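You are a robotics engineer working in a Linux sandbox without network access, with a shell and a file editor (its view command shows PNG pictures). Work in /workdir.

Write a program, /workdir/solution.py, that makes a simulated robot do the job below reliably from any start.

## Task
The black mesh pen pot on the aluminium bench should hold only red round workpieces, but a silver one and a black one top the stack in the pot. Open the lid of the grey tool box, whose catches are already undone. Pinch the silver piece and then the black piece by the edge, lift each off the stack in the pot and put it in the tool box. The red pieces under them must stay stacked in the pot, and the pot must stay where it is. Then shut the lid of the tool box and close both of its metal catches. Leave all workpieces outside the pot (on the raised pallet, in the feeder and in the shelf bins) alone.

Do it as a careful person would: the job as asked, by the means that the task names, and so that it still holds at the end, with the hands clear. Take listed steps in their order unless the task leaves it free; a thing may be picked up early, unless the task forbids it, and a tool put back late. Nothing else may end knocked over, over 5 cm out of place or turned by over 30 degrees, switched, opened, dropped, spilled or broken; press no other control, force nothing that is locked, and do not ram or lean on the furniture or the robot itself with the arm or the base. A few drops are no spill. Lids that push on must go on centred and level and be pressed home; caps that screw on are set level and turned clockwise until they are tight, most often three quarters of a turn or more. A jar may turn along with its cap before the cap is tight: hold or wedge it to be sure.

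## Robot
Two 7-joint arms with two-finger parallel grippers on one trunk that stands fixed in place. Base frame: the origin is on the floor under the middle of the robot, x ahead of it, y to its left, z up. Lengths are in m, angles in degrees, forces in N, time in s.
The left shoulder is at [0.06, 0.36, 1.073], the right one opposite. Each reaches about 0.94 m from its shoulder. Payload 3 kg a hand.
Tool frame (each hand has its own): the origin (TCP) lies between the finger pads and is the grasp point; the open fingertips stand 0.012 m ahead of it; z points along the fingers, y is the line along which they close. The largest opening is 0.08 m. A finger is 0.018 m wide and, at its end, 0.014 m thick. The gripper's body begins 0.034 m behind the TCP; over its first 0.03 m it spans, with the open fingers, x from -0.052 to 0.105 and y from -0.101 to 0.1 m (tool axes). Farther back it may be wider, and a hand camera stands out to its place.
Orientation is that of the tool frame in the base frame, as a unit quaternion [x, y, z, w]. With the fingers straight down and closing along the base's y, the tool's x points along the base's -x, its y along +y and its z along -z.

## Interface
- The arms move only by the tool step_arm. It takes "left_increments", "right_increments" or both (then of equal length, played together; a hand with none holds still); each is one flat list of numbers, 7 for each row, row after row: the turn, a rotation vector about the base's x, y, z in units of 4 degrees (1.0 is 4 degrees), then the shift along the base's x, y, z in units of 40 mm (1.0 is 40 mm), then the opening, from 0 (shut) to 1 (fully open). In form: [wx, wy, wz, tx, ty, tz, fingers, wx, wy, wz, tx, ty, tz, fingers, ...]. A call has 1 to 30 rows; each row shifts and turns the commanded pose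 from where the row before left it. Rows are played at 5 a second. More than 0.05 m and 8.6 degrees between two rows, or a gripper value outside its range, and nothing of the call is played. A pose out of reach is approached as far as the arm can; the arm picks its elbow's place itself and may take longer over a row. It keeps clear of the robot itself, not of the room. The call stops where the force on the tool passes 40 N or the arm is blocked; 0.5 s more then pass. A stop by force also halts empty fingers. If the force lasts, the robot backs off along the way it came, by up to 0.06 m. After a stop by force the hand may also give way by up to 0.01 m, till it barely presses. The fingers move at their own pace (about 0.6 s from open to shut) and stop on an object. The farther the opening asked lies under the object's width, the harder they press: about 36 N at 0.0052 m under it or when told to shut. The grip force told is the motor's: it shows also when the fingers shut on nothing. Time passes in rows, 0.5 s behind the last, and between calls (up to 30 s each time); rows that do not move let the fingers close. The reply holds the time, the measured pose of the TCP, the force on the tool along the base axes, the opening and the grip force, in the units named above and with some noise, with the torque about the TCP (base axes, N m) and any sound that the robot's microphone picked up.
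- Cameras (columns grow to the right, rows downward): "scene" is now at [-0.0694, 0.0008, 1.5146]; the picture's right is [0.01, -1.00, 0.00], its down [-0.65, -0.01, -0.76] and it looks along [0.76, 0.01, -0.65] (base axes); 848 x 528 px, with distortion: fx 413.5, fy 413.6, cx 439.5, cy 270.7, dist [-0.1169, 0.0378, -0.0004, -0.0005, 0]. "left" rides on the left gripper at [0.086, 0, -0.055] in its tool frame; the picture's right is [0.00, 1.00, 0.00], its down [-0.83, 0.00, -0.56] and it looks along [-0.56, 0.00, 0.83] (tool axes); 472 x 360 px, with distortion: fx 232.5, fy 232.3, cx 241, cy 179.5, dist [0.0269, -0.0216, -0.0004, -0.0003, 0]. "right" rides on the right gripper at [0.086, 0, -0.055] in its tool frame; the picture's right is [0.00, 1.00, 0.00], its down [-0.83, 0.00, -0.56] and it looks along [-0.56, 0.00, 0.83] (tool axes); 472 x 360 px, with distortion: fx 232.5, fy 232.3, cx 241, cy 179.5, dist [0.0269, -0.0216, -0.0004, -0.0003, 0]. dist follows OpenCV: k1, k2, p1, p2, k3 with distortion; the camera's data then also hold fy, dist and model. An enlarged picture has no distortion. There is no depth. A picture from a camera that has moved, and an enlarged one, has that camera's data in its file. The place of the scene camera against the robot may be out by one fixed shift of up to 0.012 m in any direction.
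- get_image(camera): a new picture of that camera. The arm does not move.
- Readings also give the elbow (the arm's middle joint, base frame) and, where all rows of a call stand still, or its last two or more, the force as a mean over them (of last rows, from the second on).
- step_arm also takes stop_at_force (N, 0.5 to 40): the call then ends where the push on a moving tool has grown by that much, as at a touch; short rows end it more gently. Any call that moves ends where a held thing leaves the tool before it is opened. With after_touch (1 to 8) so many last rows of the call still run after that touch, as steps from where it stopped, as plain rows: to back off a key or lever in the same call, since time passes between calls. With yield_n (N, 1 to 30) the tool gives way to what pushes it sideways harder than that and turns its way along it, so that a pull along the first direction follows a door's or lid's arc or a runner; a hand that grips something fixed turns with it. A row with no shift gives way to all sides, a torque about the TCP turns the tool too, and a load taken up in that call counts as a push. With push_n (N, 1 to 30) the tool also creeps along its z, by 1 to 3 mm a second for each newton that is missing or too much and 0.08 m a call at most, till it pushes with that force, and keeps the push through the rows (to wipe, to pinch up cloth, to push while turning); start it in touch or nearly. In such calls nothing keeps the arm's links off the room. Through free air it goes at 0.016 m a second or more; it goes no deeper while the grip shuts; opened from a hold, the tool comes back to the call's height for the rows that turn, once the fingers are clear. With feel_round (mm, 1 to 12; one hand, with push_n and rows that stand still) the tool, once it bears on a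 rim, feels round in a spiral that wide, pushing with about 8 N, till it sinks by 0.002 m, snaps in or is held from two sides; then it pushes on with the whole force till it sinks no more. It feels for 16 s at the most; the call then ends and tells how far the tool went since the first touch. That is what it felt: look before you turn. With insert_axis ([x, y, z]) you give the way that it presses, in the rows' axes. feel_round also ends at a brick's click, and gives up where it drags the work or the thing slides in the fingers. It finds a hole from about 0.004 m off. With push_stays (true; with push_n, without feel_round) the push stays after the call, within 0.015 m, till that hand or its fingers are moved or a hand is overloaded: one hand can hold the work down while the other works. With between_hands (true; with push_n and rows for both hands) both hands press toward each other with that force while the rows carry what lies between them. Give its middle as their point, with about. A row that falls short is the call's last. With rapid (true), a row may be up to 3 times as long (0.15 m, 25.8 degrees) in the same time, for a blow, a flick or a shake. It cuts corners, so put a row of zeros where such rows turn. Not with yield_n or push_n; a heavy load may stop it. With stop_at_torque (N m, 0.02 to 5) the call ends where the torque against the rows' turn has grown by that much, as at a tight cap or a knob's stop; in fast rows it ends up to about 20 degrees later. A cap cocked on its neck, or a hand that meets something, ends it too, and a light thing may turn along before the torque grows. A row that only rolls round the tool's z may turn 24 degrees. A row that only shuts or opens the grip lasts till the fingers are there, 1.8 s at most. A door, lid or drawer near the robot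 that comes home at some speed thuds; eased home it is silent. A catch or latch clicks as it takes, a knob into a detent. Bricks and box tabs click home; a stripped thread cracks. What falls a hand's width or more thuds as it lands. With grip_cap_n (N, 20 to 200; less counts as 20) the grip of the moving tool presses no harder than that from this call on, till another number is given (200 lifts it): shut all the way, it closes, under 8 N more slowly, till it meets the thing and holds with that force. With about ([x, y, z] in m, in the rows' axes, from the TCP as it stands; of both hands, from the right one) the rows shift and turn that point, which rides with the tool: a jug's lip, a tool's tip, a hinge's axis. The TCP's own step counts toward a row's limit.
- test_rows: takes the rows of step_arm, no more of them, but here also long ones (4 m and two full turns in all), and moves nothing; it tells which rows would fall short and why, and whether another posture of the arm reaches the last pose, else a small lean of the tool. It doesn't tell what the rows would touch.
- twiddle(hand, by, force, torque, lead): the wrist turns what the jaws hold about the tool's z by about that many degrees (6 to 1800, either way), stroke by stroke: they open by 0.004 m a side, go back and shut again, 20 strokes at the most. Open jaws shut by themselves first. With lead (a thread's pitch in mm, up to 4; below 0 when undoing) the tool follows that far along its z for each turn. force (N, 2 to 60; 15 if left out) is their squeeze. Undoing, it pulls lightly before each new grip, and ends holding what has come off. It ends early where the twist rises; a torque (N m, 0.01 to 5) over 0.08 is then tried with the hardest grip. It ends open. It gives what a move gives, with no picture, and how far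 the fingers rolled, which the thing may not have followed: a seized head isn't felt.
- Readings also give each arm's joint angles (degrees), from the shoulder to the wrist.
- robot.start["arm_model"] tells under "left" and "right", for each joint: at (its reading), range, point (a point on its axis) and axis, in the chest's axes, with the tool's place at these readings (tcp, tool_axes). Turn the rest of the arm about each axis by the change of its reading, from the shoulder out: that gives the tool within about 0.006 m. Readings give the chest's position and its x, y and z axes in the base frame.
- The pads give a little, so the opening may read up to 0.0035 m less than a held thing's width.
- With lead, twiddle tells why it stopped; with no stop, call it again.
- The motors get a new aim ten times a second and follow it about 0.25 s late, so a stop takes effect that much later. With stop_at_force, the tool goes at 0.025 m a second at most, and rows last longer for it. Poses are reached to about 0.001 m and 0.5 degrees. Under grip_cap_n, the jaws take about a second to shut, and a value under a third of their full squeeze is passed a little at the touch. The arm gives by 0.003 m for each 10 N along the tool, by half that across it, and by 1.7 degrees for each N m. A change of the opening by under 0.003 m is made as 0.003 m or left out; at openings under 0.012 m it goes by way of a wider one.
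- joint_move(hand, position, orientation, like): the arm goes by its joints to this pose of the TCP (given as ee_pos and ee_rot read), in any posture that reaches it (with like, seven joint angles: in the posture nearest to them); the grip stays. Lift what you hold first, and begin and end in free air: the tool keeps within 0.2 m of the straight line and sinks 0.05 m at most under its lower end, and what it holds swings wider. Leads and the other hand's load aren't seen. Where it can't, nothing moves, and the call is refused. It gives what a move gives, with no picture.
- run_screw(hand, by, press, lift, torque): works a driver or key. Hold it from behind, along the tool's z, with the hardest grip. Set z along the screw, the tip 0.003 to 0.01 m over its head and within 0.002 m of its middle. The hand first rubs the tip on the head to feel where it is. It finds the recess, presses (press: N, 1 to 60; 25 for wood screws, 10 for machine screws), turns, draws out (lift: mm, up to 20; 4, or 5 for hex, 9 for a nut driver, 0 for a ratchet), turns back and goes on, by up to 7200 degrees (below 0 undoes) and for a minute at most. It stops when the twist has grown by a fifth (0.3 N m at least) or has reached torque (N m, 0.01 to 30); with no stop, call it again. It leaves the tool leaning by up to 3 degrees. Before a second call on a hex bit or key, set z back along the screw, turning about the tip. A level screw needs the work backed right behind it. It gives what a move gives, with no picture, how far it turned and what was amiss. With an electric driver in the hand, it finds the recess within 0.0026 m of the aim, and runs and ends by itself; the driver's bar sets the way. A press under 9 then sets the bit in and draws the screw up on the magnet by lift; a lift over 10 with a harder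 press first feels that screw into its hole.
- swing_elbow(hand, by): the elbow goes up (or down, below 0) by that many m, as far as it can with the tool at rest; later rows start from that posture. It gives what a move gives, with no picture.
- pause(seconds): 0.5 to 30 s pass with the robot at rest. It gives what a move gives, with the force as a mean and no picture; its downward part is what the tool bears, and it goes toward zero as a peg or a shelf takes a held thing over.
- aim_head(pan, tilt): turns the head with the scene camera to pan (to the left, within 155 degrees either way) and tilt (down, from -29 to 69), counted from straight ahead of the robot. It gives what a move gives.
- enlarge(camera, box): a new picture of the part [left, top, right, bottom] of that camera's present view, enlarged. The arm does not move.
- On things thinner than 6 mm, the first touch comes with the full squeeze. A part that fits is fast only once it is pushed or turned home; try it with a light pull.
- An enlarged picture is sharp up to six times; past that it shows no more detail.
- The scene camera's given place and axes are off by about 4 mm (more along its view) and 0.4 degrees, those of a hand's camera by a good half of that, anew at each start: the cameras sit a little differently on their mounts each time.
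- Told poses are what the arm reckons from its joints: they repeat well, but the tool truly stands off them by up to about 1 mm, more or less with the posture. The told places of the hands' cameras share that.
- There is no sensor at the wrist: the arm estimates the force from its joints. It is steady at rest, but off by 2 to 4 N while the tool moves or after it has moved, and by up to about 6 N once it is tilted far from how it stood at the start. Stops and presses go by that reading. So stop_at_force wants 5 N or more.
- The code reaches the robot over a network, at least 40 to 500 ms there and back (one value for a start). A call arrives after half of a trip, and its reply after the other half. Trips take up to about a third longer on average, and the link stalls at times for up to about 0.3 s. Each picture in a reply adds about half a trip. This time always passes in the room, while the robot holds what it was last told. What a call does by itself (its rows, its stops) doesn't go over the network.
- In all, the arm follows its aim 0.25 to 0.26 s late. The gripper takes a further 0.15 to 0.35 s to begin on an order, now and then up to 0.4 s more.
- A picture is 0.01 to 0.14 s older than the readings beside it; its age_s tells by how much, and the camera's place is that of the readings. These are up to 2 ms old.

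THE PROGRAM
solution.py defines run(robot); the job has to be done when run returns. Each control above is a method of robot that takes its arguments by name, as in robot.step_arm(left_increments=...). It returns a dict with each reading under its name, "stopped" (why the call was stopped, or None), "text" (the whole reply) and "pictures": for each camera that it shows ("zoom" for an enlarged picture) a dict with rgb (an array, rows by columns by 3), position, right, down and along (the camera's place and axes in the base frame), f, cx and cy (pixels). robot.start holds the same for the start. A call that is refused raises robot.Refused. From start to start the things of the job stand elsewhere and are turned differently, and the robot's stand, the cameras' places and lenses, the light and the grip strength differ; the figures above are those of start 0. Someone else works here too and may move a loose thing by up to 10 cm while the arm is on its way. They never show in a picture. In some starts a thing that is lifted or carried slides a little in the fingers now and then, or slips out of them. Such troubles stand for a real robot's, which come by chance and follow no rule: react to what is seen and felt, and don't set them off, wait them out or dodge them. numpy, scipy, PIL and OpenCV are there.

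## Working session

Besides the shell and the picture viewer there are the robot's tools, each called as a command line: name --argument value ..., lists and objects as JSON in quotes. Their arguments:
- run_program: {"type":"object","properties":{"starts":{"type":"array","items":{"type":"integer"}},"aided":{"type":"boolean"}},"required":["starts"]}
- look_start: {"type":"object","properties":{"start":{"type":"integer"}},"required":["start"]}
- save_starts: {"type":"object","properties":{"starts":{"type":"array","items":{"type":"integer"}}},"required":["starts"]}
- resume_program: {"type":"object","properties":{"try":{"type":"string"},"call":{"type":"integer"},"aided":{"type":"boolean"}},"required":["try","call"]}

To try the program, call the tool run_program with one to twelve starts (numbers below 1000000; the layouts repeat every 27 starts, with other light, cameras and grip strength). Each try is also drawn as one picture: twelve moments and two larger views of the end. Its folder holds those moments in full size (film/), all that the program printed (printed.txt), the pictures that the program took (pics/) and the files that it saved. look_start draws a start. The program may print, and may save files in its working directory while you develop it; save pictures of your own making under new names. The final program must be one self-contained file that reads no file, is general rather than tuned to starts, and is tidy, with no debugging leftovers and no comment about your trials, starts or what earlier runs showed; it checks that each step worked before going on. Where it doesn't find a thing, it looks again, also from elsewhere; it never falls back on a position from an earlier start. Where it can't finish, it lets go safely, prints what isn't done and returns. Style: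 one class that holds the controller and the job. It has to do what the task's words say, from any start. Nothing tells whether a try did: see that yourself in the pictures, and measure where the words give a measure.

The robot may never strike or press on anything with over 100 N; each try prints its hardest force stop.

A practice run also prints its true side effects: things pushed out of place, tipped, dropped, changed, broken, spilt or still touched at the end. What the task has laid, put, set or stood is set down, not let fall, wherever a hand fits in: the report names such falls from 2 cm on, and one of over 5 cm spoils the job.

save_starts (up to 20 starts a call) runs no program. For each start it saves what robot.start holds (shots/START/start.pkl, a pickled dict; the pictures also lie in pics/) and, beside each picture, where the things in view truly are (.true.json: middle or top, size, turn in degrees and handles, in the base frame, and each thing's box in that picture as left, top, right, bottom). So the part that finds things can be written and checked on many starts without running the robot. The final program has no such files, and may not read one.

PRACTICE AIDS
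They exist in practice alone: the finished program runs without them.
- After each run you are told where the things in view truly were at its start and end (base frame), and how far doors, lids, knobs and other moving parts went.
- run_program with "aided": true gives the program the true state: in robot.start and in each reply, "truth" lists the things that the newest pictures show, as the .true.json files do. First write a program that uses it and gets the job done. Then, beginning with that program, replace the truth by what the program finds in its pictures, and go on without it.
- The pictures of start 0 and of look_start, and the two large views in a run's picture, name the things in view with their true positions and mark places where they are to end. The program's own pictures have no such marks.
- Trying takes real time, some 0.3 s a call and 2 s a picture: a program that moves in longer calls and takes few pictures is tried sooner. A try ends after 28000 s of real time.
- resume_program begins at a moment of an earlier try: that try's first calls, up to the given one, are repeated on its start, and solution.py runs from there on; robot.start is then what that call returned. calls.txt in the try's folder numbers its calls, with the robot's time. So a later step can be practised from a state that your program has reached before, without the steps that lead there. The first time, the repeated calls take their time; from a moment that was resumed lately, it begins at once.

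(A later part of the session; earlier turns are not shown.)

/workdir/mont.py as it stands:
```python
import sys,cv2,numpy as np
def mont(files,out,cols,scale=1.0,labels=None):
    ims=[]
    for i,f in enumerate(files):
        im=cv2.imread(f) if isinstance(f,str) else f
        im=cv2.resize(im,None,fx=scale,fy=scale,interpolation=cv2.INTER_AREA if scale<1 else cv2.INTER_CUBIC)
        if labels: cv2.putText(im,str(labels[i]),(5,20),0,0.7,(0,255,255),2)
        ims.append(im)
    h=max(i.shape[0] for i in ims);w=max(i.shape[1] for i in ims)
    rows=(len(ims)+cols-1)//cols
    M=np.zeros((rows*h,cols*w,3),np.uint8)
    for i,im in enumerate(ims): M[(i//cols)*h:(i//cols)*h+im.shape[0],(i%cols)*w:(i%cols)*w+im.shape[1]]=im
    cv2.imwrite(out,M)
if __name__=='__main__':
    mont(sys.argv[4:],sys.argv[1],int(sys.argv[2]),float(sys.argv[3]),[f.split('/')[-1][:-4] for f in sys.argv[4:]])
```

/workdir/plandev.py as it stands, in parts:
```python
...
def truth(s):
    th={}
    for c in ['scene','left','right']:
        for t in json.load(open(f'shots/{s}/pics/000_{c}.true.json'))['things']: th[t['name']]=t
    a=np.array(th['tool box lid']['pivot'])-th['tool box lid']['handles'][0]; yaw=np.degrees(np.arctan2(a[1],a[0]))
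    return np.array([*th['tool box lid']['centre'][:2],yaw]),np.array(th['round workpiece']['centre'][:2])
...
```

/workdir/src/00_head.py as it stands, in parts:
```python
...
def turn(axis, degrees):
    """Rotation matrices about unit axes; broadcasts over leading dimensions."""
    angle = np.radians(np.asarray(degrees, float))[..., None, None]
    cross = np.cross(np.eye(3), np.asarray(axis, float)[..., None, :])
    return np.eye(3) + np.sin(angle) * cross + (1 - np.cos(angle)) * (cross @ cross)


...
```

```bash
cd /workdir; cat src/50_routes.py plandev.py devbase.py; cat percdev.py fing.py
```

```text
    # ------------------------------------------------------------------ routes of the tool

    def make_route(self, part, points, axes, opening, touches, cost, lid=None):
        """A route given in a part's frame, in the base frame."""
        points = self.locate(part, np.array(points))
        axes = np.broadcast_to(self.frame(part)[0] @ axes, (len(points), 3, 3))
        return Record(points=points, axes=axes, opening=opening, touches=touches, cost=cost, lid=lid)

    def lid_route(self, end, roll, lean_shut, lean_open, standoff):
        """Pinch the lid's tab by its ends and swing it to an angle; the tab turns between the pads."""
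        angles = np.linspace(self.state[LID], end, 11)
        leans = lean_shut + (lean_open - lean_shut) * angles / LID_OPEN
        swing, axes = turn(EY, angles), turn(EY, -leans) @ DOWN
        points = HINGE + apply(swing, TAB - HINGE) - apply(axes, (-0.006, 0, 0.009))
        tips = points[:, None] + apply(axes[:, None], np.linspace(FINGERTIP * [-1, 0, 1], FINGERTIP * [1, 0, 1], 10))
        tips = (tips - HINGE) @ swing + HINGE
        too_deep = np.where(tips[..., 2] > LID_FOOT, tips[..., 0] + HALF_U + 0.0005, 0).max(1)
        points -= np.maximum(too_deep, 0)[:, None] * swing[..., 0]
        points = [points[0] - standoff * axes[0, :, 2], *points, points[-1] - 0.035 * axes[-1, :, 2]]
        keep = [0, *range(len(angles)), -1]
        cost = ((lean_shut - 38) / 25) ** 2 + (max(lean_open + 15, 0) / 25) ** 2 + 0.3 * (roll != 0) + 15 * (0.07 - standoff)
        return self.make_route('body', points, axes[keep] @ turn(EZ, roll), FULL_WIDTH, ('box',), cost, angles[keep])

    def catch_route(self, catch, roll, lean, side_lean, offset):
        """Bring the shut fingers under a catch's lip and tip the catch up till it snaps over."""
        axes = turn(EX, side_lean) @ turn(EY, -lean) @ DOWN @ turn(EZ, roll)
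        corners = apply(axes, FINGERTIP * np.array([(-1, -1, 1), (-1, 1, 1), (1, -1, 1), (1, 1, 1)]))
        facing = unit(np.cross(axes[:, 2], EY))
        leading = np.exp((corners @ facing - (corners @ facing).max()) / 0.0007)
        contact = leading @ corners / leading.sum() - 0.010 * axes[:, 2]
        swing = turn(-EY, np.linspace(CATCH_OPEN, 2, 8))
        points = apply(swing, (-CATCH_LIP, offset, CATCH_LENGTH - 0.001)) - contact
        too_deep = ((points[:, None] + corners) @ swing)[..., 0].max(1) + CATCH_FACE
        points -= np.maximum(too_deep, 0)[:, None] * swing[..., 0]
        under = points[0] - 0.016 * EZ
        points = [under - 0.085 * axes[:, 2], under - 0.04 * axes[:, 2], under, *points,
                  points[-1] - 0.025 * EX - 0.035 * axes[:, 2]]
        pivot = CATCH_PIVOT * [1, 1 if catch == CATCHES[0] else -1, 1]
        cost = ((lean - 38) / 13) ** 2 + (side_lean / 35) ** 2 + 0.4 * abs(np.sin(np.radians(roll))) + 40 * abs(offset)
        return self.make_route('body', points + pivot, axes, 0.0, ('box',), cost)

    def pick_route(self, part, top, depth, yaw, lean):
        """Come down on a piece whose top is at a height, till the fingertips are `depth` under it."""
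        axes = turn(EZ, yaw) @ turn(EY, -lean) @ DOWN
        shift = np.clip(lean / 15, -1, 1) * 0.005
        corner = FINGERTIP * [np.sign(lean), 0, 1]
        grip = -(axes @ (shift, 0, FINGERTIP[2])) * [1, 1, 0] + (top - depth - (axes @ corner)[2]) * EZ
        way_out = unit(EZ - axes[:, 2])
        points = [grip + 0.07 * way_out, grip + 0.03 * way_out, grip, grip + 0.025 * EZ, grip + 0.06 * way_out]
        return self.make_route(part, points, axes, 0.056, ('pot', 'bench'), (lean / 14) ** 2)

    def stow_route(self, held, upright, u, v, yaw, lean):
        """Set a piece on the box's floor; `held` is its middle and `upright` its axis, in the tool frame."""
        axes = turn(EZ, yaw) @ turn(EY, -lean) @ DOWN
        tilt = np.arccos(min(abs((axes @ upright)[2]), 1))
        middle = np.array([u, v, WALL + PIECE_HEIGHT / 2 * np.cos(tilt) + PIECE_RADIUS * np.sin(tilt)])
        point = middle - axes @ held
        points = [point + height * EZ for height in (0.15, 0.10, 0.06, 0.025, 0)]
        route = self.make_route('body', points, axes, 0.056, ('box', 'bench'), (np.degrees(tilt) / 12) ** 2)
        route.middle = middle
        return route

    def lid_plans(self, end):
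        choices = list(itertools.product([end], (0, 180), (22, 28, 34, 41, 50), (-50, -35, -20, -5, 8, 18), (0.07, 0.04)))
        return self.choose(self.lid_route, choices)

    def catch_plans(self, catch):
        choices = list(itertools.product([catch], (0, 180, 90, -90, 35, -35, 145, -145), (27, 34, 41, 50),
                                         range(-48, 49, 16), (0,)))
        return self.choose(self.catch_route, choices)

    def pick_plans(self, part, top, depth):
        choices = list(itertools.product([part], [top], [depth], range(0, 360, 15), (0, -8, 8, -16, 16, -24, 24, -32, 32)))
        return self.choose(self.pick_route, choices)

    def stow_plans(self, hand, upright):
        choices = [(self.held[hand], upright, u * np.cos(np.radians(yaw)), v, yaw, lean) for u, v, yaw, lean in
                   itertools.product((0.012, 0.027, 0.042), (-0.07, -0.04, 0.04, 0.07), (0, 180), range(-24, 25, 8))]
        return self.choose(self.stow_route, choices, [hand])

import pickle,json,time,sys,glob
src=''.join(open(f).read() for f in sorted(glob.glob('src/[0-9]*.py')))
exec(src)
def truth(s):
    th={}
    for c in ['scene','left','right']:
        for t in json.load(open(f'shots/{s}/pics/000_{c}.true.json'))['things']: th[t['name']]=t
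    a=np.array(th['tool box lid']['pivot'])-th['tool box lid']['handles'][0]; yaw=np.degrees(np.arctan2(a[1],a[0]))
    return np.array([*th['tool box lid']['centre'][:2],yaw]),np.array(th['round workpiece']['centre'][:2])
def setq(j,h,q):
    j.reading[h+'_joint angles']=q; p,R=j.chain(h,q)[:2]; j.reading[h+'_ee_pos']=p; j.reading[h+'_ee_rot']=Rotation.from_matrix(R).as_quat()
def trial(s,box=None,pot=None,quiet=False):
    d=pickle.load(open(f'shots/{s}/start.pkl','rb')); j=Job(Record(start=d)); tb,tp=truth(s)
    j.state[BOX]=tb if box is None else box; j.state[POT]=tp if pot is None else pot; j.box_found=j.pot_found=True
    for h in HANDS: setq(j,h,j.rest[h])
    out=[];t=time.time();worst=[0]
    def go(name,plans,route,skip):
        if not plans: out.append(name+' NONE'); worst[0]=99; return None
        p=plans[0]; o=HANDS[p.hand=='left']; n=0
        try:
            if abs(j.joints(o)-j.rest[o]).max()>1: j.find_path(o,j.rest[o]); setq(j,o,j.rest[o])
            n=len(j.find_path(p.hand,p.path[0]))-1
        except Job.Trouble: n='NOPATH'; worst[0]=99
        setq(j,p.hand,p.path[-1]); worst[0]=max(worst[0],p.cost)
        out.append(f"{name} {p.hand[0].upper()} {p.cost:.1f} ({','.join('%g'%round(c,3) for c in p.choice[skip:])}) {n}"); return p
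    go('open',j.lid_plans(104),j.lid_route,1); j.state[LID]=105
    for name,depth in(('s',0.018),('b',0.0065)):
        p=go('pick',j.pick_plans('stack',j.stack_top(),depth),j.pick_route,3)
        if p is None: continue
        r=j.pick_route(*p.choice); h=p.hand; j.held[h]=(j.locate('stack',(j.stack_top()-PIECE_HEIGHT/2)*EZ)-r.points[2])@r.axes[2]; j.stacked-=1
        p=go('stow',j.stow_plans(h,EZ@r.axes[2]),j.stow_route,2); j.held[h]=None
        if p: j.stowed[name]=j.stow_route(*p.choice).middle; setq(j,h,p.path[0])
    go('shut',j.lid_plans(0),j.lid_route,1); j.state[LID]=0
    for c in CATCHES: go('catch',j.catch_plans(c),j.catch_route,1); j.state[c]=0
    if not quiet: print(s,'%.0fs'%(time.time()-t),' | '.join(out),flush=True)
    return worst[0],out
if __name__=='__main__':
    for s in map(int,sys.argv[1:] or range(27)): trial(s)
import numpy as np, pickle
from scipy.spatial.transform import Rotation as Rot
def unit(v):
    v=np.asarray(v,float); return v/np.linalg.norm(v)
def frame(z,x):
    z=unit(z); x=unit(np.asarray(x,float)-z*np.dot(x,z)); return np.column_stack([x,np.cross(z,x),z])
class D:
    def __init__(s,robot):
        s.r=robot; s.st=robot.start; s.g={h:min(1,robot.start[h+'_width']/0.08) for h in('left','right')}
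    def pose(s,h): return np.array(s.st[h+'_ee_pos']),Rot.from_quat(s.st[h+'_ee_rot']).as_matrix()
    def rows(s,h,way,g=None,step=0.03,turn=6):
        p,R=s.pose(h); out=[]
        if g is not None: s.g[h]=g
        for q,Q in way:
            if Q is None: Q=R
            w=Rot.from_matrix(Q@R.T).as_rotvec(degrees=True); d=np.asarray(q)-p
            n=max(1,int(np.ceil(max(np.linalg.norm(d)/step,np.linalg.norm(w)/turn))))
            out+=[[*(w/n/4),*(d/n/0.04),s.g[h]]]*n; p,R=np.asarray(q),Q
        return out
    def go(s,h,way,g=None,step=0.03,turn=6,tag='',**k):
        rows=s.rows(h,way,g,step,turn)
        for i in range(0,len(rows),30):
            s.st=s.r.step_arm(**{h+'_increments':[float(x) for r in rows[i:i+30] for x in r]},**k)
            if s.st['stopped']: break
        p,R=s.pose(h); Q=way[-1][1]
        print(tag,h,'t',s.st['time_s'],'err mm',np.round((p-way[-1][0])*1e3,1),'deg',None if Q is None else round(np.degrees(Rot.from_matrix(Q@R.T).magnitude()),1),'F',s.st[h+'_force'],'w',s.st[h+'_width'],s.st[h+'_grasp_force'],'stop',s.st['stopped'],{k:v for k,v in s.st.items() if 'sound' in k or 'hear' in k})
        return s.st
    def grip(s,h,g,**k):
        s.g[h]=g; s.st=s.r.step_arm(**{h+'_increments':[0,0,0,0,0,0,g]},**k); print('grip',s.st[h+'_width'],s.st[h+'_grasp_force'],s.st[h+'_force'])
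    def truth(s,r=None):
        r=r or s.r.get_image(camera='scene'); T=r['truth']
        T=T['things'] if isinstance(T,dict) else T
        return {t['name']:t for t in T}
    def boxframe(s,T):
        b=T['tool box']; a=np.array(T['tool box lid']['axis']); 
        if 'tool box left catch' in T and 'tool box right catch' in T: a=np.array(T['tool box left catch']['pivot'])-T['tool box right catch']['pivot']
        v=unit(a); s.B=np.column_stack([np.cross(v,[0,0,1]),v,[0,0,1]]); s.c=np.array([*b['centre'][:2],0])
    def P(s,u,v,z): return s.c+s.B@np.array([u,v,z])
    def look(s,h,eye,at,down):
        a=unit(np.asarray(at)-eye); C=frame(a,np.cross(down,a))
        M=np.column_stack([[0,1,0],[-0.829,0,-0.559],[-0.559,0,0.829]])
        R=Rot.from_matrix(C@M.T).as_matrix(); return np.asarray(eye)-R@np.array([0.086,0,-0.055]),R
import pickle,json,time,sys
src=open('src/00_head.py').read()+'class Job:\n'+open('src/20_scene.py').read()+open('src/30_see.py').read()
exec(src)
class T(Job):
    def __init__(s,d):
        s.d=d; s.state=np.zeros(37); s.spread=np.eye(37)*1e-6; s.state[BENCH]=0.78; s.state[CATCHES]=100
        s.loosen([BENCH],0.003); s.loosen(CAMERA['scene'],[0.007]*3+[0.4]*3)
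        for h in HANDS: s.loosen(CAMERA[h],[0.002]*3+[0.25]*3)
        s.pot_found=s.box_found=False
    def pose(s,h): return np.array(s.d[h+'_ee_pos']),Rotation.from_quat(s.d[h+'_ee_rot']).as_matrix()
    def own_balls(s,h,c):
        p,R=s.pose(h); return np.array([[*(p+R@[0,y*(0.047+k*0.006),0.003-k*0.015]),0.013] for y in(-1,1) for k in range(3)])
    def draw(s,shot,marks,z=1):
        im=cv2.resize(np.ascontiguousarray(shot.rgb[...,::-1]).astype(np.uint8),None,fx=z,fy=z,interpolation=cv2.INTER_CUBIC); e=s.find_edges(shot,marks,4)
        if e is not None:
          for p,o,c in zip(e.pixels,e.offset,e.contrast): cv2.circle(im,tuple(np.rint(((p+.5)*z-.5)*16).astype(int)),14,(0,255,0) if abs(o)<1.3 and c>.3 else (0,0,255),-1,cv2.LINE_AA,4)
        return im
def truth(s):
    th={}
    for c in ['scene','left','right']:
        for t in json.load(open(f'shots/{s}/pics/000_{c}.true.json'))['things']: th[t['name']]=t
    a=np.array(th['tool box lid']['pivot'])-th['tool box lid']['handles'][0]; yaw=np.degrees(np.arctan2(a[1],a[0]))
    if 'tool box left catch' in th and 'tool box right catch' in th:
        a=np.array(th['tool box left catch']['pivot'])-th['tool box right catch']['pivot']; y2=np.degrees(np.arctan2(-a[0],a[1])); yaw+=((y2-yaw+180)%360-180)/2
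    return np.array([*th['tool box lid']['centre'][:2],yaw]),np.array(th['round workpiece']['centre'][:2])
if __name__=='__main__':
  for s in map(int,sys.argv[1:] or range(27)):
    d=pickle.load(open(f'shots/{s}/start.pkl','rb')); j=T(d); shots=[j.read_picture(c,d['pictures'][c]) for c in CAMERA]
    tb,tp=truth(s); t=time.time()
    P=j.search_box(shots[:1],(0.6,0),0.45,np.arange(0,180,3.)); t1=time.time()-t
    err=lambda p:np.round([*((p[:2]-tb[:2])*1e3),(p[2]-tb[2]+90)%180-90],1)
    j.box_found=True; j.state[BOX]=P[0]; j.loosen(BOX,[.02,.02,4])
    if abs((P[0][2]-tb[2]+180)%360-180)>90: j.state[2]+=180
    for sh in shots: j.refine(sh,j.box_marks(),0.012 if sh.camera=='scene' else 0.015)
    m,n=j.agreement(shots,j.box_marks())
    print(s,round(t1,1),round(time.time()-t,1),err(P[0]),err(j.state[BOX]),round(j.state[BENCH],4),round(m/n,2),n)
from percdev import *
from mont import mont
def marks(j,p,w=0.08):
    out=[]
    for s in(-1,1):
        y=lambda d:s*(w/2+d)
        out+=[j.line('tool',(0.0088,y(p[0]),-0.005),(0.0088,y(p[1]),0.011),(0,s,0),0.0015),
              j.line('tool',(0.008,y(p[2]),-0.006),(-0.008,y(p[3]),-0.006),(0,s,0),0.0015),
              j.line('tool',(0.0088,y(0.001),p[4]),(0.0088,y(0.008),p[4]),(0,0,1),0.0015),
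              j.line('tool',(-0.0088,y(0.001),p[5]),(-0.0088,y(0.007),p[5]),(0,0,-1),0.0015)]
    return out
D=[pickle.load(open(f'shots/{s}/start.pkl','rb')) for s in range(27)]
p=np.array([0.0088,0.0085,0.007,0.007,0.010,-0.0055])
for it in range(4):
    E=[];A=[];b=[];ims=[];Q=[]
    for d in D:
        j=T(d)
        for h in HANDS:
            sh=j.read_picture(h,d['pictures'][h]); m=marks(j,p,d[h+'_width']); G=np.array(list(itertools.product(*[np.arange(-6,6.1,1.0)*1e-3]*3)))*[1,1,1.3]; j.state[CAMERA[h][:3]]=-G[np.argmax(j.scan(sh,m,G@sh.axes,1.0))]; j.refine(sh,m,0.001); E.append(j.state[CAMERA[h]].copy())
            a,n=j.agreement([sh],m); Q.append(a/n)
            if it==3: ims.append(j.draw(sh,m,3)[660:960,270:1170])
    E=np.array(E); mean=E.mean(0)
    for i,d in enumerate(D):
        j=T(d)
        for k,h in enumerate(HANDS):
            sh=j.read_picture(h,d['pictures'][h]); m=marks(j,p,d[h+'_width']); j.state[CAMERA[h]]=E[2*i+k]; e=j.find_edges(sh,m,2.5)
            j.state[CAMERA[h]]-=mean
            f=lambda p:((j.project(sh,j.mark_points(sh,marks(j,p,d[h+'_width']))[0][e.index])[0]-e.pixels)*e.normal).sum(-1)
            w=e.contrast*(abs(e.offset)<1.5); A.append(np.array([(f(p+1e-5*q)-f(p))/1e-5 for q in np.eye(6)]).T*w[:,None]); b.append((e.offset-f(p))*w)
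    dp=np.linalg.lstsq(np.vstack(A),np.concatenate(b),rcond=None)[0]; p=p+dp
    print(np.round(p*1e3,2),'mean',np.round(mean[:3]*1e3,2),'sd',np.round(E.std(0)[:3]*1e3,2),'max',np.round(abs(E[:,:3]).max(0)*1e3,1),'q',np.round(np.sort(Q)[[0,1,2,27]],2))
o=np.argsort(Q); mont([ims[i] for i in [*o[:4],o[20],o[40]]],'v/m.png',2,0.9)
```

View /workdir/start0/pics/000_scene.png

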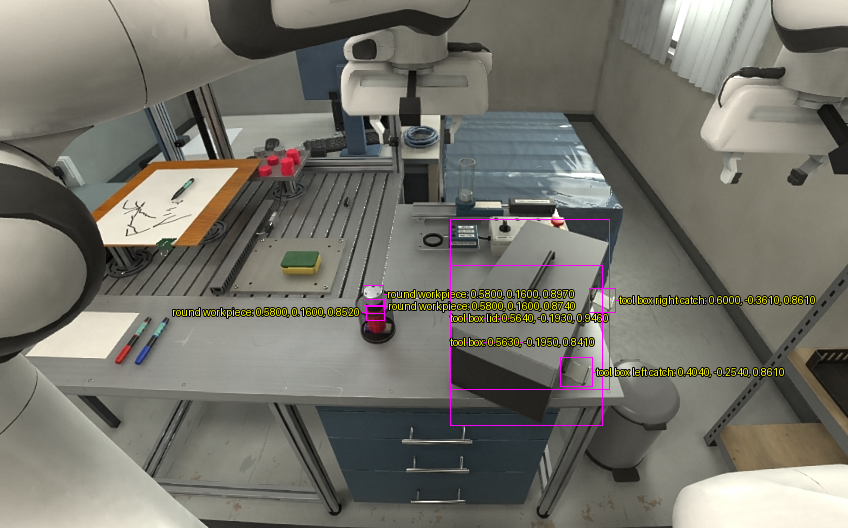

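```bash
cd /workdir; cat mont.py; ls runs runs/008 runs/008/pics | head -60; cat job.py | head -80; export OMP_NUM_THREADS=1; python3 mont.py v/m.png 3 0.62 shots/2/pics/000_scene.png shots/15/pics/000_scene.png shots/3/pics/000_scene.png shots/26/pics/000_scene.png shots/1/pics/000_scene.png shots/8/pics/000_scene.png
```

```text
import sys,cv2,numpy as np
def mont(files,out,cols,scale=1.0,labels=None):
    ims=[]
    for i,f in enumerate(files):
        im=cv2.imread(f) if isinstance(f,str) else f
        im=cv2.resize(im,None,fx=scale,fy=scale,interpolation=cv2.INTER_AREA if scale<1 else cv2.INTER_CUBIC)
        if labels: cv2.putText(im,str(labels[i]),(5,20),0,0.7,(0,255,255),2)
        ims.append(im)
    h=max(i.shape[0] for i in ims);w=max(i.shape[1] for i in ims)
    rows=(len(ims)+cols-1)//cols
    M=np.zeros((rows*h,cols*w,3),np.uint8)
    for i,im in enumerate(ims): M[(i//cols)*h:(i//cols)*h+im.shape[0],(i%cols)*w:(i%cols)*w+im.shape[1]]=im
    cv2.imwrite(out,M)
if __name__=='__main__':
    mont(sys.argv[4:],sys.argv[1],int(sys.argv[2]),float(sys.argv[3]),[f.split('/')[-1][:-4] for f in sys.argv[4:]])
runs:
003_start1
004_start1
005_start23
006_start23
007_start23
008_start23
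def run(robot):
    d=D(robot); h='left'; R=frame([0,0,-1],[-1,0,0])
    def E(t,r): return np.round((np.array(r[h+'_ee_pos'])-t)*1e3,1).tolist()
    for t in [np.array([0.5,0.2,1.05]),np.array([0.55,0.25,1.0]),np.array([0.5,0.3,1.0])]:
        d.go(h,[(t,R)])
        print(' pause',[E(t,robot.pause(seconds=0.5)) for k in range(4)])
        print(' zero',[E(t,robot.step_arm(left_increments=[0,0,0,0,0,0,1])) for k in range(3)])
        print(' .3mm z',[E(t,robot.step_arm(left_increments=[0,0,0,0,0,0.3/40,1])) for k in range(6)])
        d.st=robot.pause(seconds=0.5)
        o=[]
        for k in range(4):
            e=t-d.pose(h)[0]; d.st=robot.step_arm(left_increments=[0,0,0,*(e/0.04),1]); o.append(E(t,d.st))
        print(' corr',o)
    t=np.array([0.5,0.3,0.95]); d.go(h,[(t,R)],stop_at_force=6); print(' pause',[E(t,robot.pause(seconds=0.5)) for k in range(3)])
    robot.enlarge(camera=h,box=[91,220,391,330])
    for g in(0.0,0.25):
        d.grip(h,g); robot.enlarge(camera=h,box=[181,220,301,320])
    d.grip(h,1); robot.enlarge(camera=h,box=[91,220,191,320]);robot.enlarge(camera=h,box=[291,220,391,320])
    robot.enlarge(camera=h,box=[0,0,472,360])ls: cannot access 'runs/008': No such file or directory
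ls: cannot access 'runs/008/pics': No such file or directory
```

View /workdir/v/m.png

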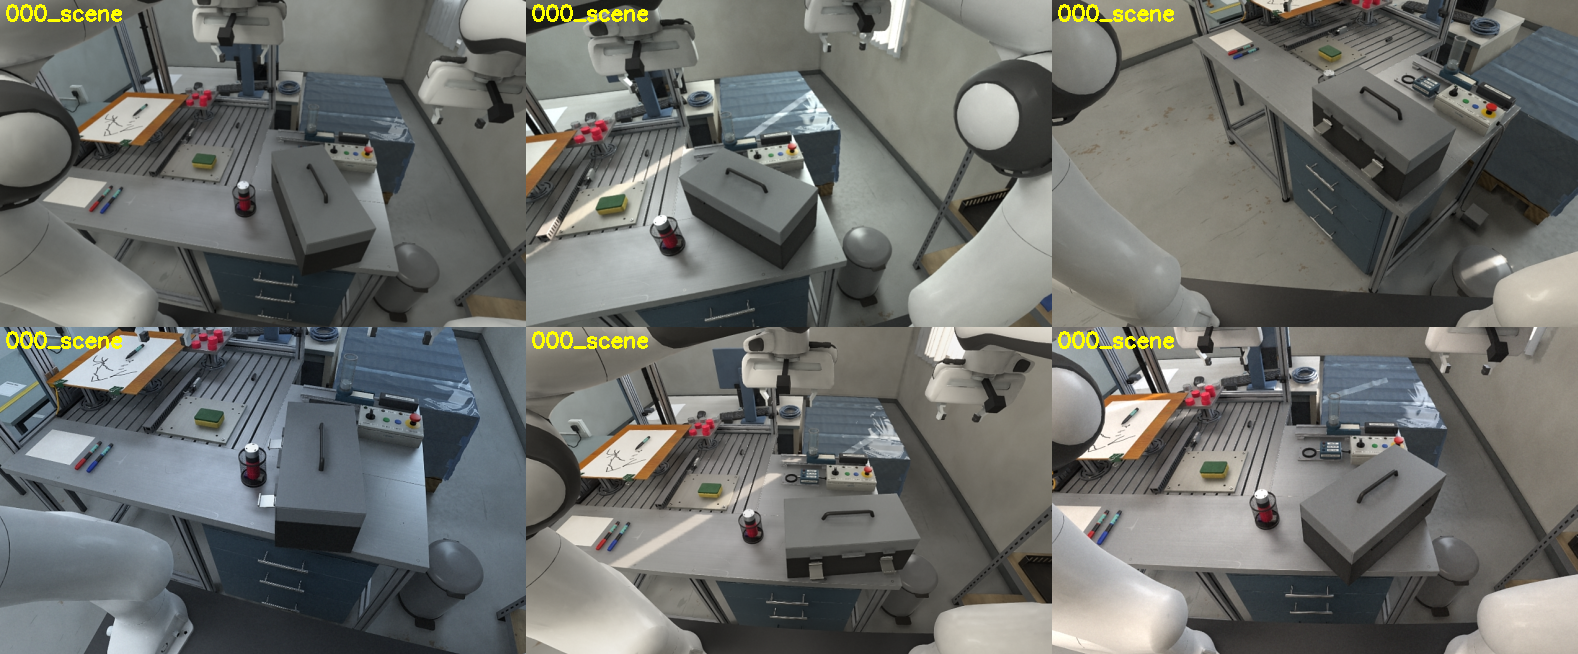

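```bash
cd /workdir; export OMP_NUM_THREADS=1; python3 - <<'E'
from plandev import *
for s in range(27):
    tb,tp=truth(s); l=(np.append(tp-tb[:2],0))@turn(EZ,tb[2]); print(s,np.round(tb,2),np.round(tp,2),'uv',np.round(l[:2],3))
E
(python3 plandev.py $(seq 0 13) > v/p1.txt &  python3 plandev.py $(seq 14 26) > v/p2.txt; wait); cat v/p1.txt v/p2.txt
```

```text
0 [ 0.56 -0.19 61.5 ] [0.58 0.16] uv [0.318 0.154]
1 [ 0.43 -0.12  7.36] [0.48 0.21] uv [0.09  0.325]
2 [ 5.2000e-01 -4.0000e-02  1.1205e+02] [0.53 0.21] uv [ 0.224 -0.102]
3 [  0.63  -0.11 -47.49] [0.88 0.06] uv [0.047 0.293]
4 [  0.47  -0.11 -17.66] [0.48 0.21] uv [-0.088  0.312]
5 [ 0.5  -0.13 88.91] [0.53 0.21] uv [ 0.345 -0.025]
6 [ 5.000e-01 -4.000e-02 -9.298e+01] [0.48 0.21] uv [-0.252 -0.033]
7 [ 4.700e-01  2.000e-02 -9.682e+01] [0.48 0.26] uv [-0.242 -0.017]
8 [ 4.6000e-01 -1.3000e-01 -1.3731e+02] [0.48 0.21] uv [-0.242 -0.237]
9 [ 5.9000e-01 -7.0000e-02 -1.0706e+02] [0.58 0.21] uv [-0.264 -0.09 ]
10 [ 0.47 -0.04 20.84] [0.48 0.26] uv [0.117 0.281]
11 [  0.51  -0.09 -38.66] [0.53 0.26] uv [-0.205  0.288]
12 [  0.52  -0.14 112.56] [0.48 0.21] uv [ 0.336 -0.096]
13 [  0.59  -0.23 -84.85] [0.53 0.21] uv [-0.445 -0.02 ]
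14 [ 0.48 -0.18 22.91] [0.48 0.16] uv [0.131 0.309]
15 [ 5.8000e-01 -1.0000e-02  1.3346e+02] [0.53 0.26] uv [ 0.23  -0.147]
16 [ 4.8000e-01 -1.2000e-01  1.4931e+02] [0.48 0.21] uv [ 0.166 -0.289]
17 [   0.57   -0.18 -100.09] [0.53 0.21] uv [-0.38 -0.11]
18 [   0.61   -0.11 -100.67] [0.58 0.21] uv [-0.305 -0.086]
19 [  0.52  -0.16 100.4 ] [0.53 0.26] uv [ 0.413 -0.084]
20 [  0.58  -0.17 -16.47] [0.81 0.13] uv [0.127 0.348]
21 [ 0.62 -0.04 30.22] [0.53 0.26] uv [0.07  0.303]
22 [ 0.6  -0.16 73.46] [0.58 0.16] uv [0.304 0.109]
23 [ 0.56 -0.09 25.59] [0.53 0.21] uv [0.098 0.283]
24 [ 0.5  -0.2  22.56] [0.53 0.16] uv [0.17  0.318]
25 [ 0.63 -0.07 41.54] [0.58 0.26] uv [0.18  0.284]
26 [ 5.200e-01  7.000e-02 -8.076e+01] [0.53 0.26] uv [-0.187  0.038]
0 5s open R 2.4 (0,41,-5,0.07) 1 | pick L 1.2 (120,0) 1 | stow L 2.7 (-0.042,0.07,180,8) 3 | pick L 1.0 (120,0) 3 | stow L 1.9 (0.027,0.07,0,0) 3 | shut R 2.3 (0,41,-5,0.07) 1 | catch R 4.4 (0,34,16,0) 1 | catch R 2.9 (0,41,0,0) 2
1 5s open L 2.1 (180,34,-5,0.07) 2 | pick L 0.5 (210,0) 2 | stow L 2.0 (-0.042,0.07,180,8) 3 | pick L 0.3 (210,0) 3 | stow L 1.0 (-0.027,-0.04,180,0) 3 | shut L 2.3 (180,34,-5,0.04) 2 | catch L 3.6 (-145,34,0,0) 1 | catch L 10.0 (-145,50,-48,0) 2
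2 3s open R 1.8 (0,41,-20,0.07) 1 | pick NONE | pick NONE | shut R 1.4 (0,41,-20,0.07) 1 | catch R 2.7 (0,41,0,0) 1 | catch R 2.8 (0,41,0,0) 1
3 4s open R 1.6 (180,34,-5,0.07) 2 | pick L 4.4 (330,24) 1 | stow L 1.5 (-0.042,-0.07,180,16) 2 | pick L 4.3 (150,-24) 2 | stow L 3.4 (-0.027,0.04,180,-8) 2 | shut R 1.6 (180,41,-5,0.07) 1 | catch R 2.6 (180,50,0,0) 2 | catch R 2.7 (180,50,0,0) 1
4 5s open R 2.3 (180,41,-5,0.07) 2 | pick L 0.4 (255,0) 1 | stow L 2.2 (-0.042,0.07,180,8) 2 | pick L 0.3 (180,0) 2 | stow L 1.0 (-0.027,-0.04,180,0) 2 | shut R 2.1 (180,41,-5,0.07) 1 | catch R 2.7 (180,50,0,0) 2 | catch L 3.6 (180,50,0,0) 3
5 6s open R 2.0 (0,41,-20,0.07) 1 | pick L 0.7 (270,0) 1 | stow L 2.7 (-0.042,0.07,180,8) 3 | pick L 0.9 (135,0) 3 | stow L 2.8 (-0.027,-0.04,180,0) 2 | shut R 2.0 (0,41,-5,0.07) 1 | catch R 3.4 (180,50,16,0) 2 | catch R 2.6 (180,50,0,0) 1
6 5s open R 1.6 (180,34,-20,0.07) 2 | pick L 0.4 (255,0) 1 | stow L 2.1 (0.042,0.04,0,8) 2 | pick L 0.3 (285,0) 1 | stow L 0.9 (0.027,-0.07,0,0) 2 | shut R 1.2 (180,34,-20,0.07) 1 | catch L 3.2 (0,34,0,0) 1 | catch L 4.4 (0,27,0,0) 2
7 4s open R 2.1 (180,28,-20,0.07) 2 | pick L 0.4 (270,0) 1 | stow L 2.1 (0.042,0.04,0,8) 2 | pick L 0.3 (285,0) 2 | stow L 1.1 (0.027,-0.07,0,0) 2 | shut R 1.3 (180,34,-20,0.07) 1 | catch L 3.4 (180,50,-16,0) 1 | catch L 4.5 (-145,41,0,0) 2
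8 5s open R 1.6 (180,34,-5,0.07) 2 | pick L 0.4 (255,0) 1 | stow L 2.7 (-0.042,0.04,180,8) 2 | pick L 0.4 (75,0) 2 | stow L 1.4 (-0.027,-0.07,180,0) 2 | shut R 1.4 (180,34,-5,0.07) 1 | catch L 3.5 (180,50,16,0) 1 | catch L 3.0 (180,50,-16,0) 1
9 4s open L 2.7 (0,41,8,0.07) 1 | pick L 0.4 (285,0) 2 | stow L 2.2 (0.042,-0.04,0,8) 2 | pick L 0.3 (285,0) 2 | stow L 1.1 (0.027,0.07,0,0) 2 | shut R 2.6 (180,28,-20,0.07) 1 | catch L 3.1 (0,41,0,0) 1 | catch NONE
10 5s open L 1.7 (180,34,-20,0.07) 2 | pick L 0.8 (315,0) 2 | stow L 2.2 (-0.042,0.07,180,8) 3 | pick L 0.5 (315,0) 3 | stow L 1.1 (0.027,0.07,0,0) 3 | shut L 1.8 (180,34,-5,0.07) 2 | catch L 3.4 (-145,34,0,0) 1 | catch L 6.2 (35,27,0,0) 2
11 4s open R 1.6 (180,34,-20,0.07) 2 | pick L 0.4 (270,0) 1 | stow L 2.2 (-0.042,0.04,180,8) 2 | pick L 0.3 (180,0) 2 | stow L 0.9 (-0.027,-0.07,180,0) 2 | shut R 1.6 (180,41,-5,0.07) 1 | catch R 2.6 (180,50,0,0) 2 | catch R 2.7 (180,50,0,0) 1
12 5s open R 1.6 (180,41,-5,0.07) 1 | pick L 0.4 (255,0) 1 | stow NONE | pick L 0.1 (255,0) 1 | stow L 8.4 (-0.042,0.07,180,16) 4 | shut R 1.6 (0,41,-5,0.07) 1 | catch R 2.8 (0,41,0,0) 1 | catch R 2.9 (0,41,0,0) 1
13 5s open R 1.4 (180,34,-20,0.07) 2 | pick R 0.4 (165,0) 2 | stow R 2.2 (-0.042,0.07,180,8) 2 | pick R 0.3 (135,0) 2 | stow R 1.1 (-0.027,-0.04,180,0) 2 | shut R 1.2 (180,41,-5,0.07) 2 | catch R 3.0 (180,50,16,0) 1 | catch R 2.6 (180,50,0,0) 1
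14 6s open L 3.0 (180,28,8,0.07) 2 | pick R 0.6 (165,0) 3 | stow R 2.2 (-0.042,0.07,180,8) 3 | pick R 0.4 (165,0) 3 | stow R 1.2 (0.027,-0.07,0,0) 3 | shut L 3.3 (180,28,8,0.04) 1 | catch L 4.7 (180,50,-16,0) 3 | catch R 7.7 (0,34,32,0) 2
15 4s open R 1.6 (180,34,-5,0.07) 1 | pick L 6.4 (315,24) 1 | stow NONE | pick L 5.1 (315,24) 1 | stow L 11.0 (-0.012,0.07,180,-8) 4 | shut R 1.7 (0,41,-20,0.07) 1 | catch R 2.7 (0,41,0,0) 1 | catch R 3.5 (0,34,-16,0) 1
16 3s open R 1.5 (180,34,-20,0.07) 1 | pick L 3.4 (120,-8) 1 | stow NONE | pick L 2.2 (120,-8) 1 | stow NONE | shut R 1.5 (180,41,-20,0.07) 1 | catch R 2.6 (180,50,0,0) 2 | catch R 3.1 (180,50,-16,0) 1
17 5s open R 1.4 (180,34,-20,0.07) 2 | pick L 0.4 (270,0) 1 | stow L 2.2 (0.042,-0.04,0,8) 2 | pick L 0.4 (285,0) 1 | stow L 2.2 (-0.027,0.04,180,0) 2 | shut R 1.2 (180,34,-20,0.07) 1 | catch L 3.1 (0,41,0,0) 1 | catch L 3.1 (0,34,0,0) 1
18 5s open R 2.2 (180,28,-20,0.07) 2 | pick L 0.4 (270,0) 1 | stow L 2.2 (0.042,0.04,0,8) 2 | pick L 0.4 (285,0) 1 | stow L 1.1 (0.027,-0.07,0,0) 2 | shut R 1.6 (180,34,-20,0.07) 1 | catch L 3.1 (0,41,0,0) 1 | catch L 4.1 (-35,34,0,0) 2
19 6s open R 1.8 (0,41,-20,0.07) 1 | pick L 0.4 (270,0) 1 | stow L 5.0 (-0.042,0.07,180,8) 2 | pick L 0.8 (300,0) 3 | stow L 5.1 (-0.012,0.07,180,-8) 3 | shut R 1.8 (0,41,-5,0.07) 1 | catch R 2.8 (0,41,0,0) 1 | catch R 2.8 (0,41,0,0) 1
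20 5s open R 2.1 (180,34,-5,0.07) 2 | pick L 0.7 (270,0) 1 | stow L 2.1 (-0.042,-0.07,180,8) 3 | pick L 0.3 (195,0) 3 | stow L 0.9 (-0.027,0.04,180,0) 3 | shut R 2.4 (180,34,-5,0.07) 1 | catch R 2.8 (180,50,0,0) 2 | catch L 3.7 (180,50,-16,0) 2
21 4s open L 3.1 (180,34,18,0.07) 2 | pick L 0.5 (210,0) 2 | stow L 2.1 (-0.042,0.07,180,8) 2 | pick L 0.3 (210,0) 2 | stow L 1.1 (-0.027,-0.04,180,0) 2 | shut L 2.7 (180,41,18,0.07) 2 | catch L 2.6 (180,50,0,0) 2 | catch L 2.7 (180,50,0,0) 1
22 4s open R 2.1 (0,41,-5,0.07) 1 | pick L 1.6 (240,8) 1 | stow L 1.7 (-0.042,0.04,180,16) 2 | pick L 1.5 (270,8) 2 | stow L 2.2 (0.027,0.04,0,0) 3 | shut R 2.2 (0,41,-5,0.07) 1 | catch R 3.3 (0,41,0,0) 1 | catch R 2.8 (0,41,0,0) 2
23 4s open L 2.3 (180,34,8,0.07) 2 | pick L 0.5 (180,0) 2 | stow L 2.1 (-0.042,0.07,180,8) 3 | pick L 0.3 (180,0) 3 | stow L 1.1 (-0.027,-0.04,180,0) 3 | shut L 2.5 (180,41,8,0.04) 2 | catch L 3.1 (180,50,-16,0) 2 | catch L 3.8 (145,34,0,0) 2
24 5s open L 4.2 (180,28,18,0.07) 2 | pick L 0.6 (240,0) 2 | stow L 2.1 (-0.042,0.07,180,8) 3 | pick L 0.3 (240,0) 3 | stow L 1.1 (-0.027,-0.04,180,0) 3 | shut L 4.2 (180,28,18,0.04) 2 | catch L 5.3 (180,41,-32,0) 3 | catch R 6.9 (0,34,32,0) 2
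25 5s open L 3.2 (180,41,18,0.07) 2 | pick L 0.9 (300,8) 2 | stow L 1.4 (-0.042,0.07,180,16) 4 | pick L 0.7 (300,8) 4 | stow L 1.7 (-0.027,-0.04,180,0) 3 | shut L 3.3 (180,41,18,0.04) 2 | catch L 2.7 (180,50,0,0) 2 | catch R 3.4 (0,41,0,0) 1
26 4s open L 3.0 (0,34,-5,0.07) 1 | pick L 0.4 (315,0) 2 | stow L 2.0 (0.042,0.04,0,8) 2 | pick L 0.2 (300,0) 2 | stow L 0.9 (0.027,-0.07,0,0) 2 | shut R 2.2 (180,28,-20,0.07) 1 | catch L 5.6 (-35,27,-16,0) 1 | catch L 4.4 (-35,34,-16,0) 2
```

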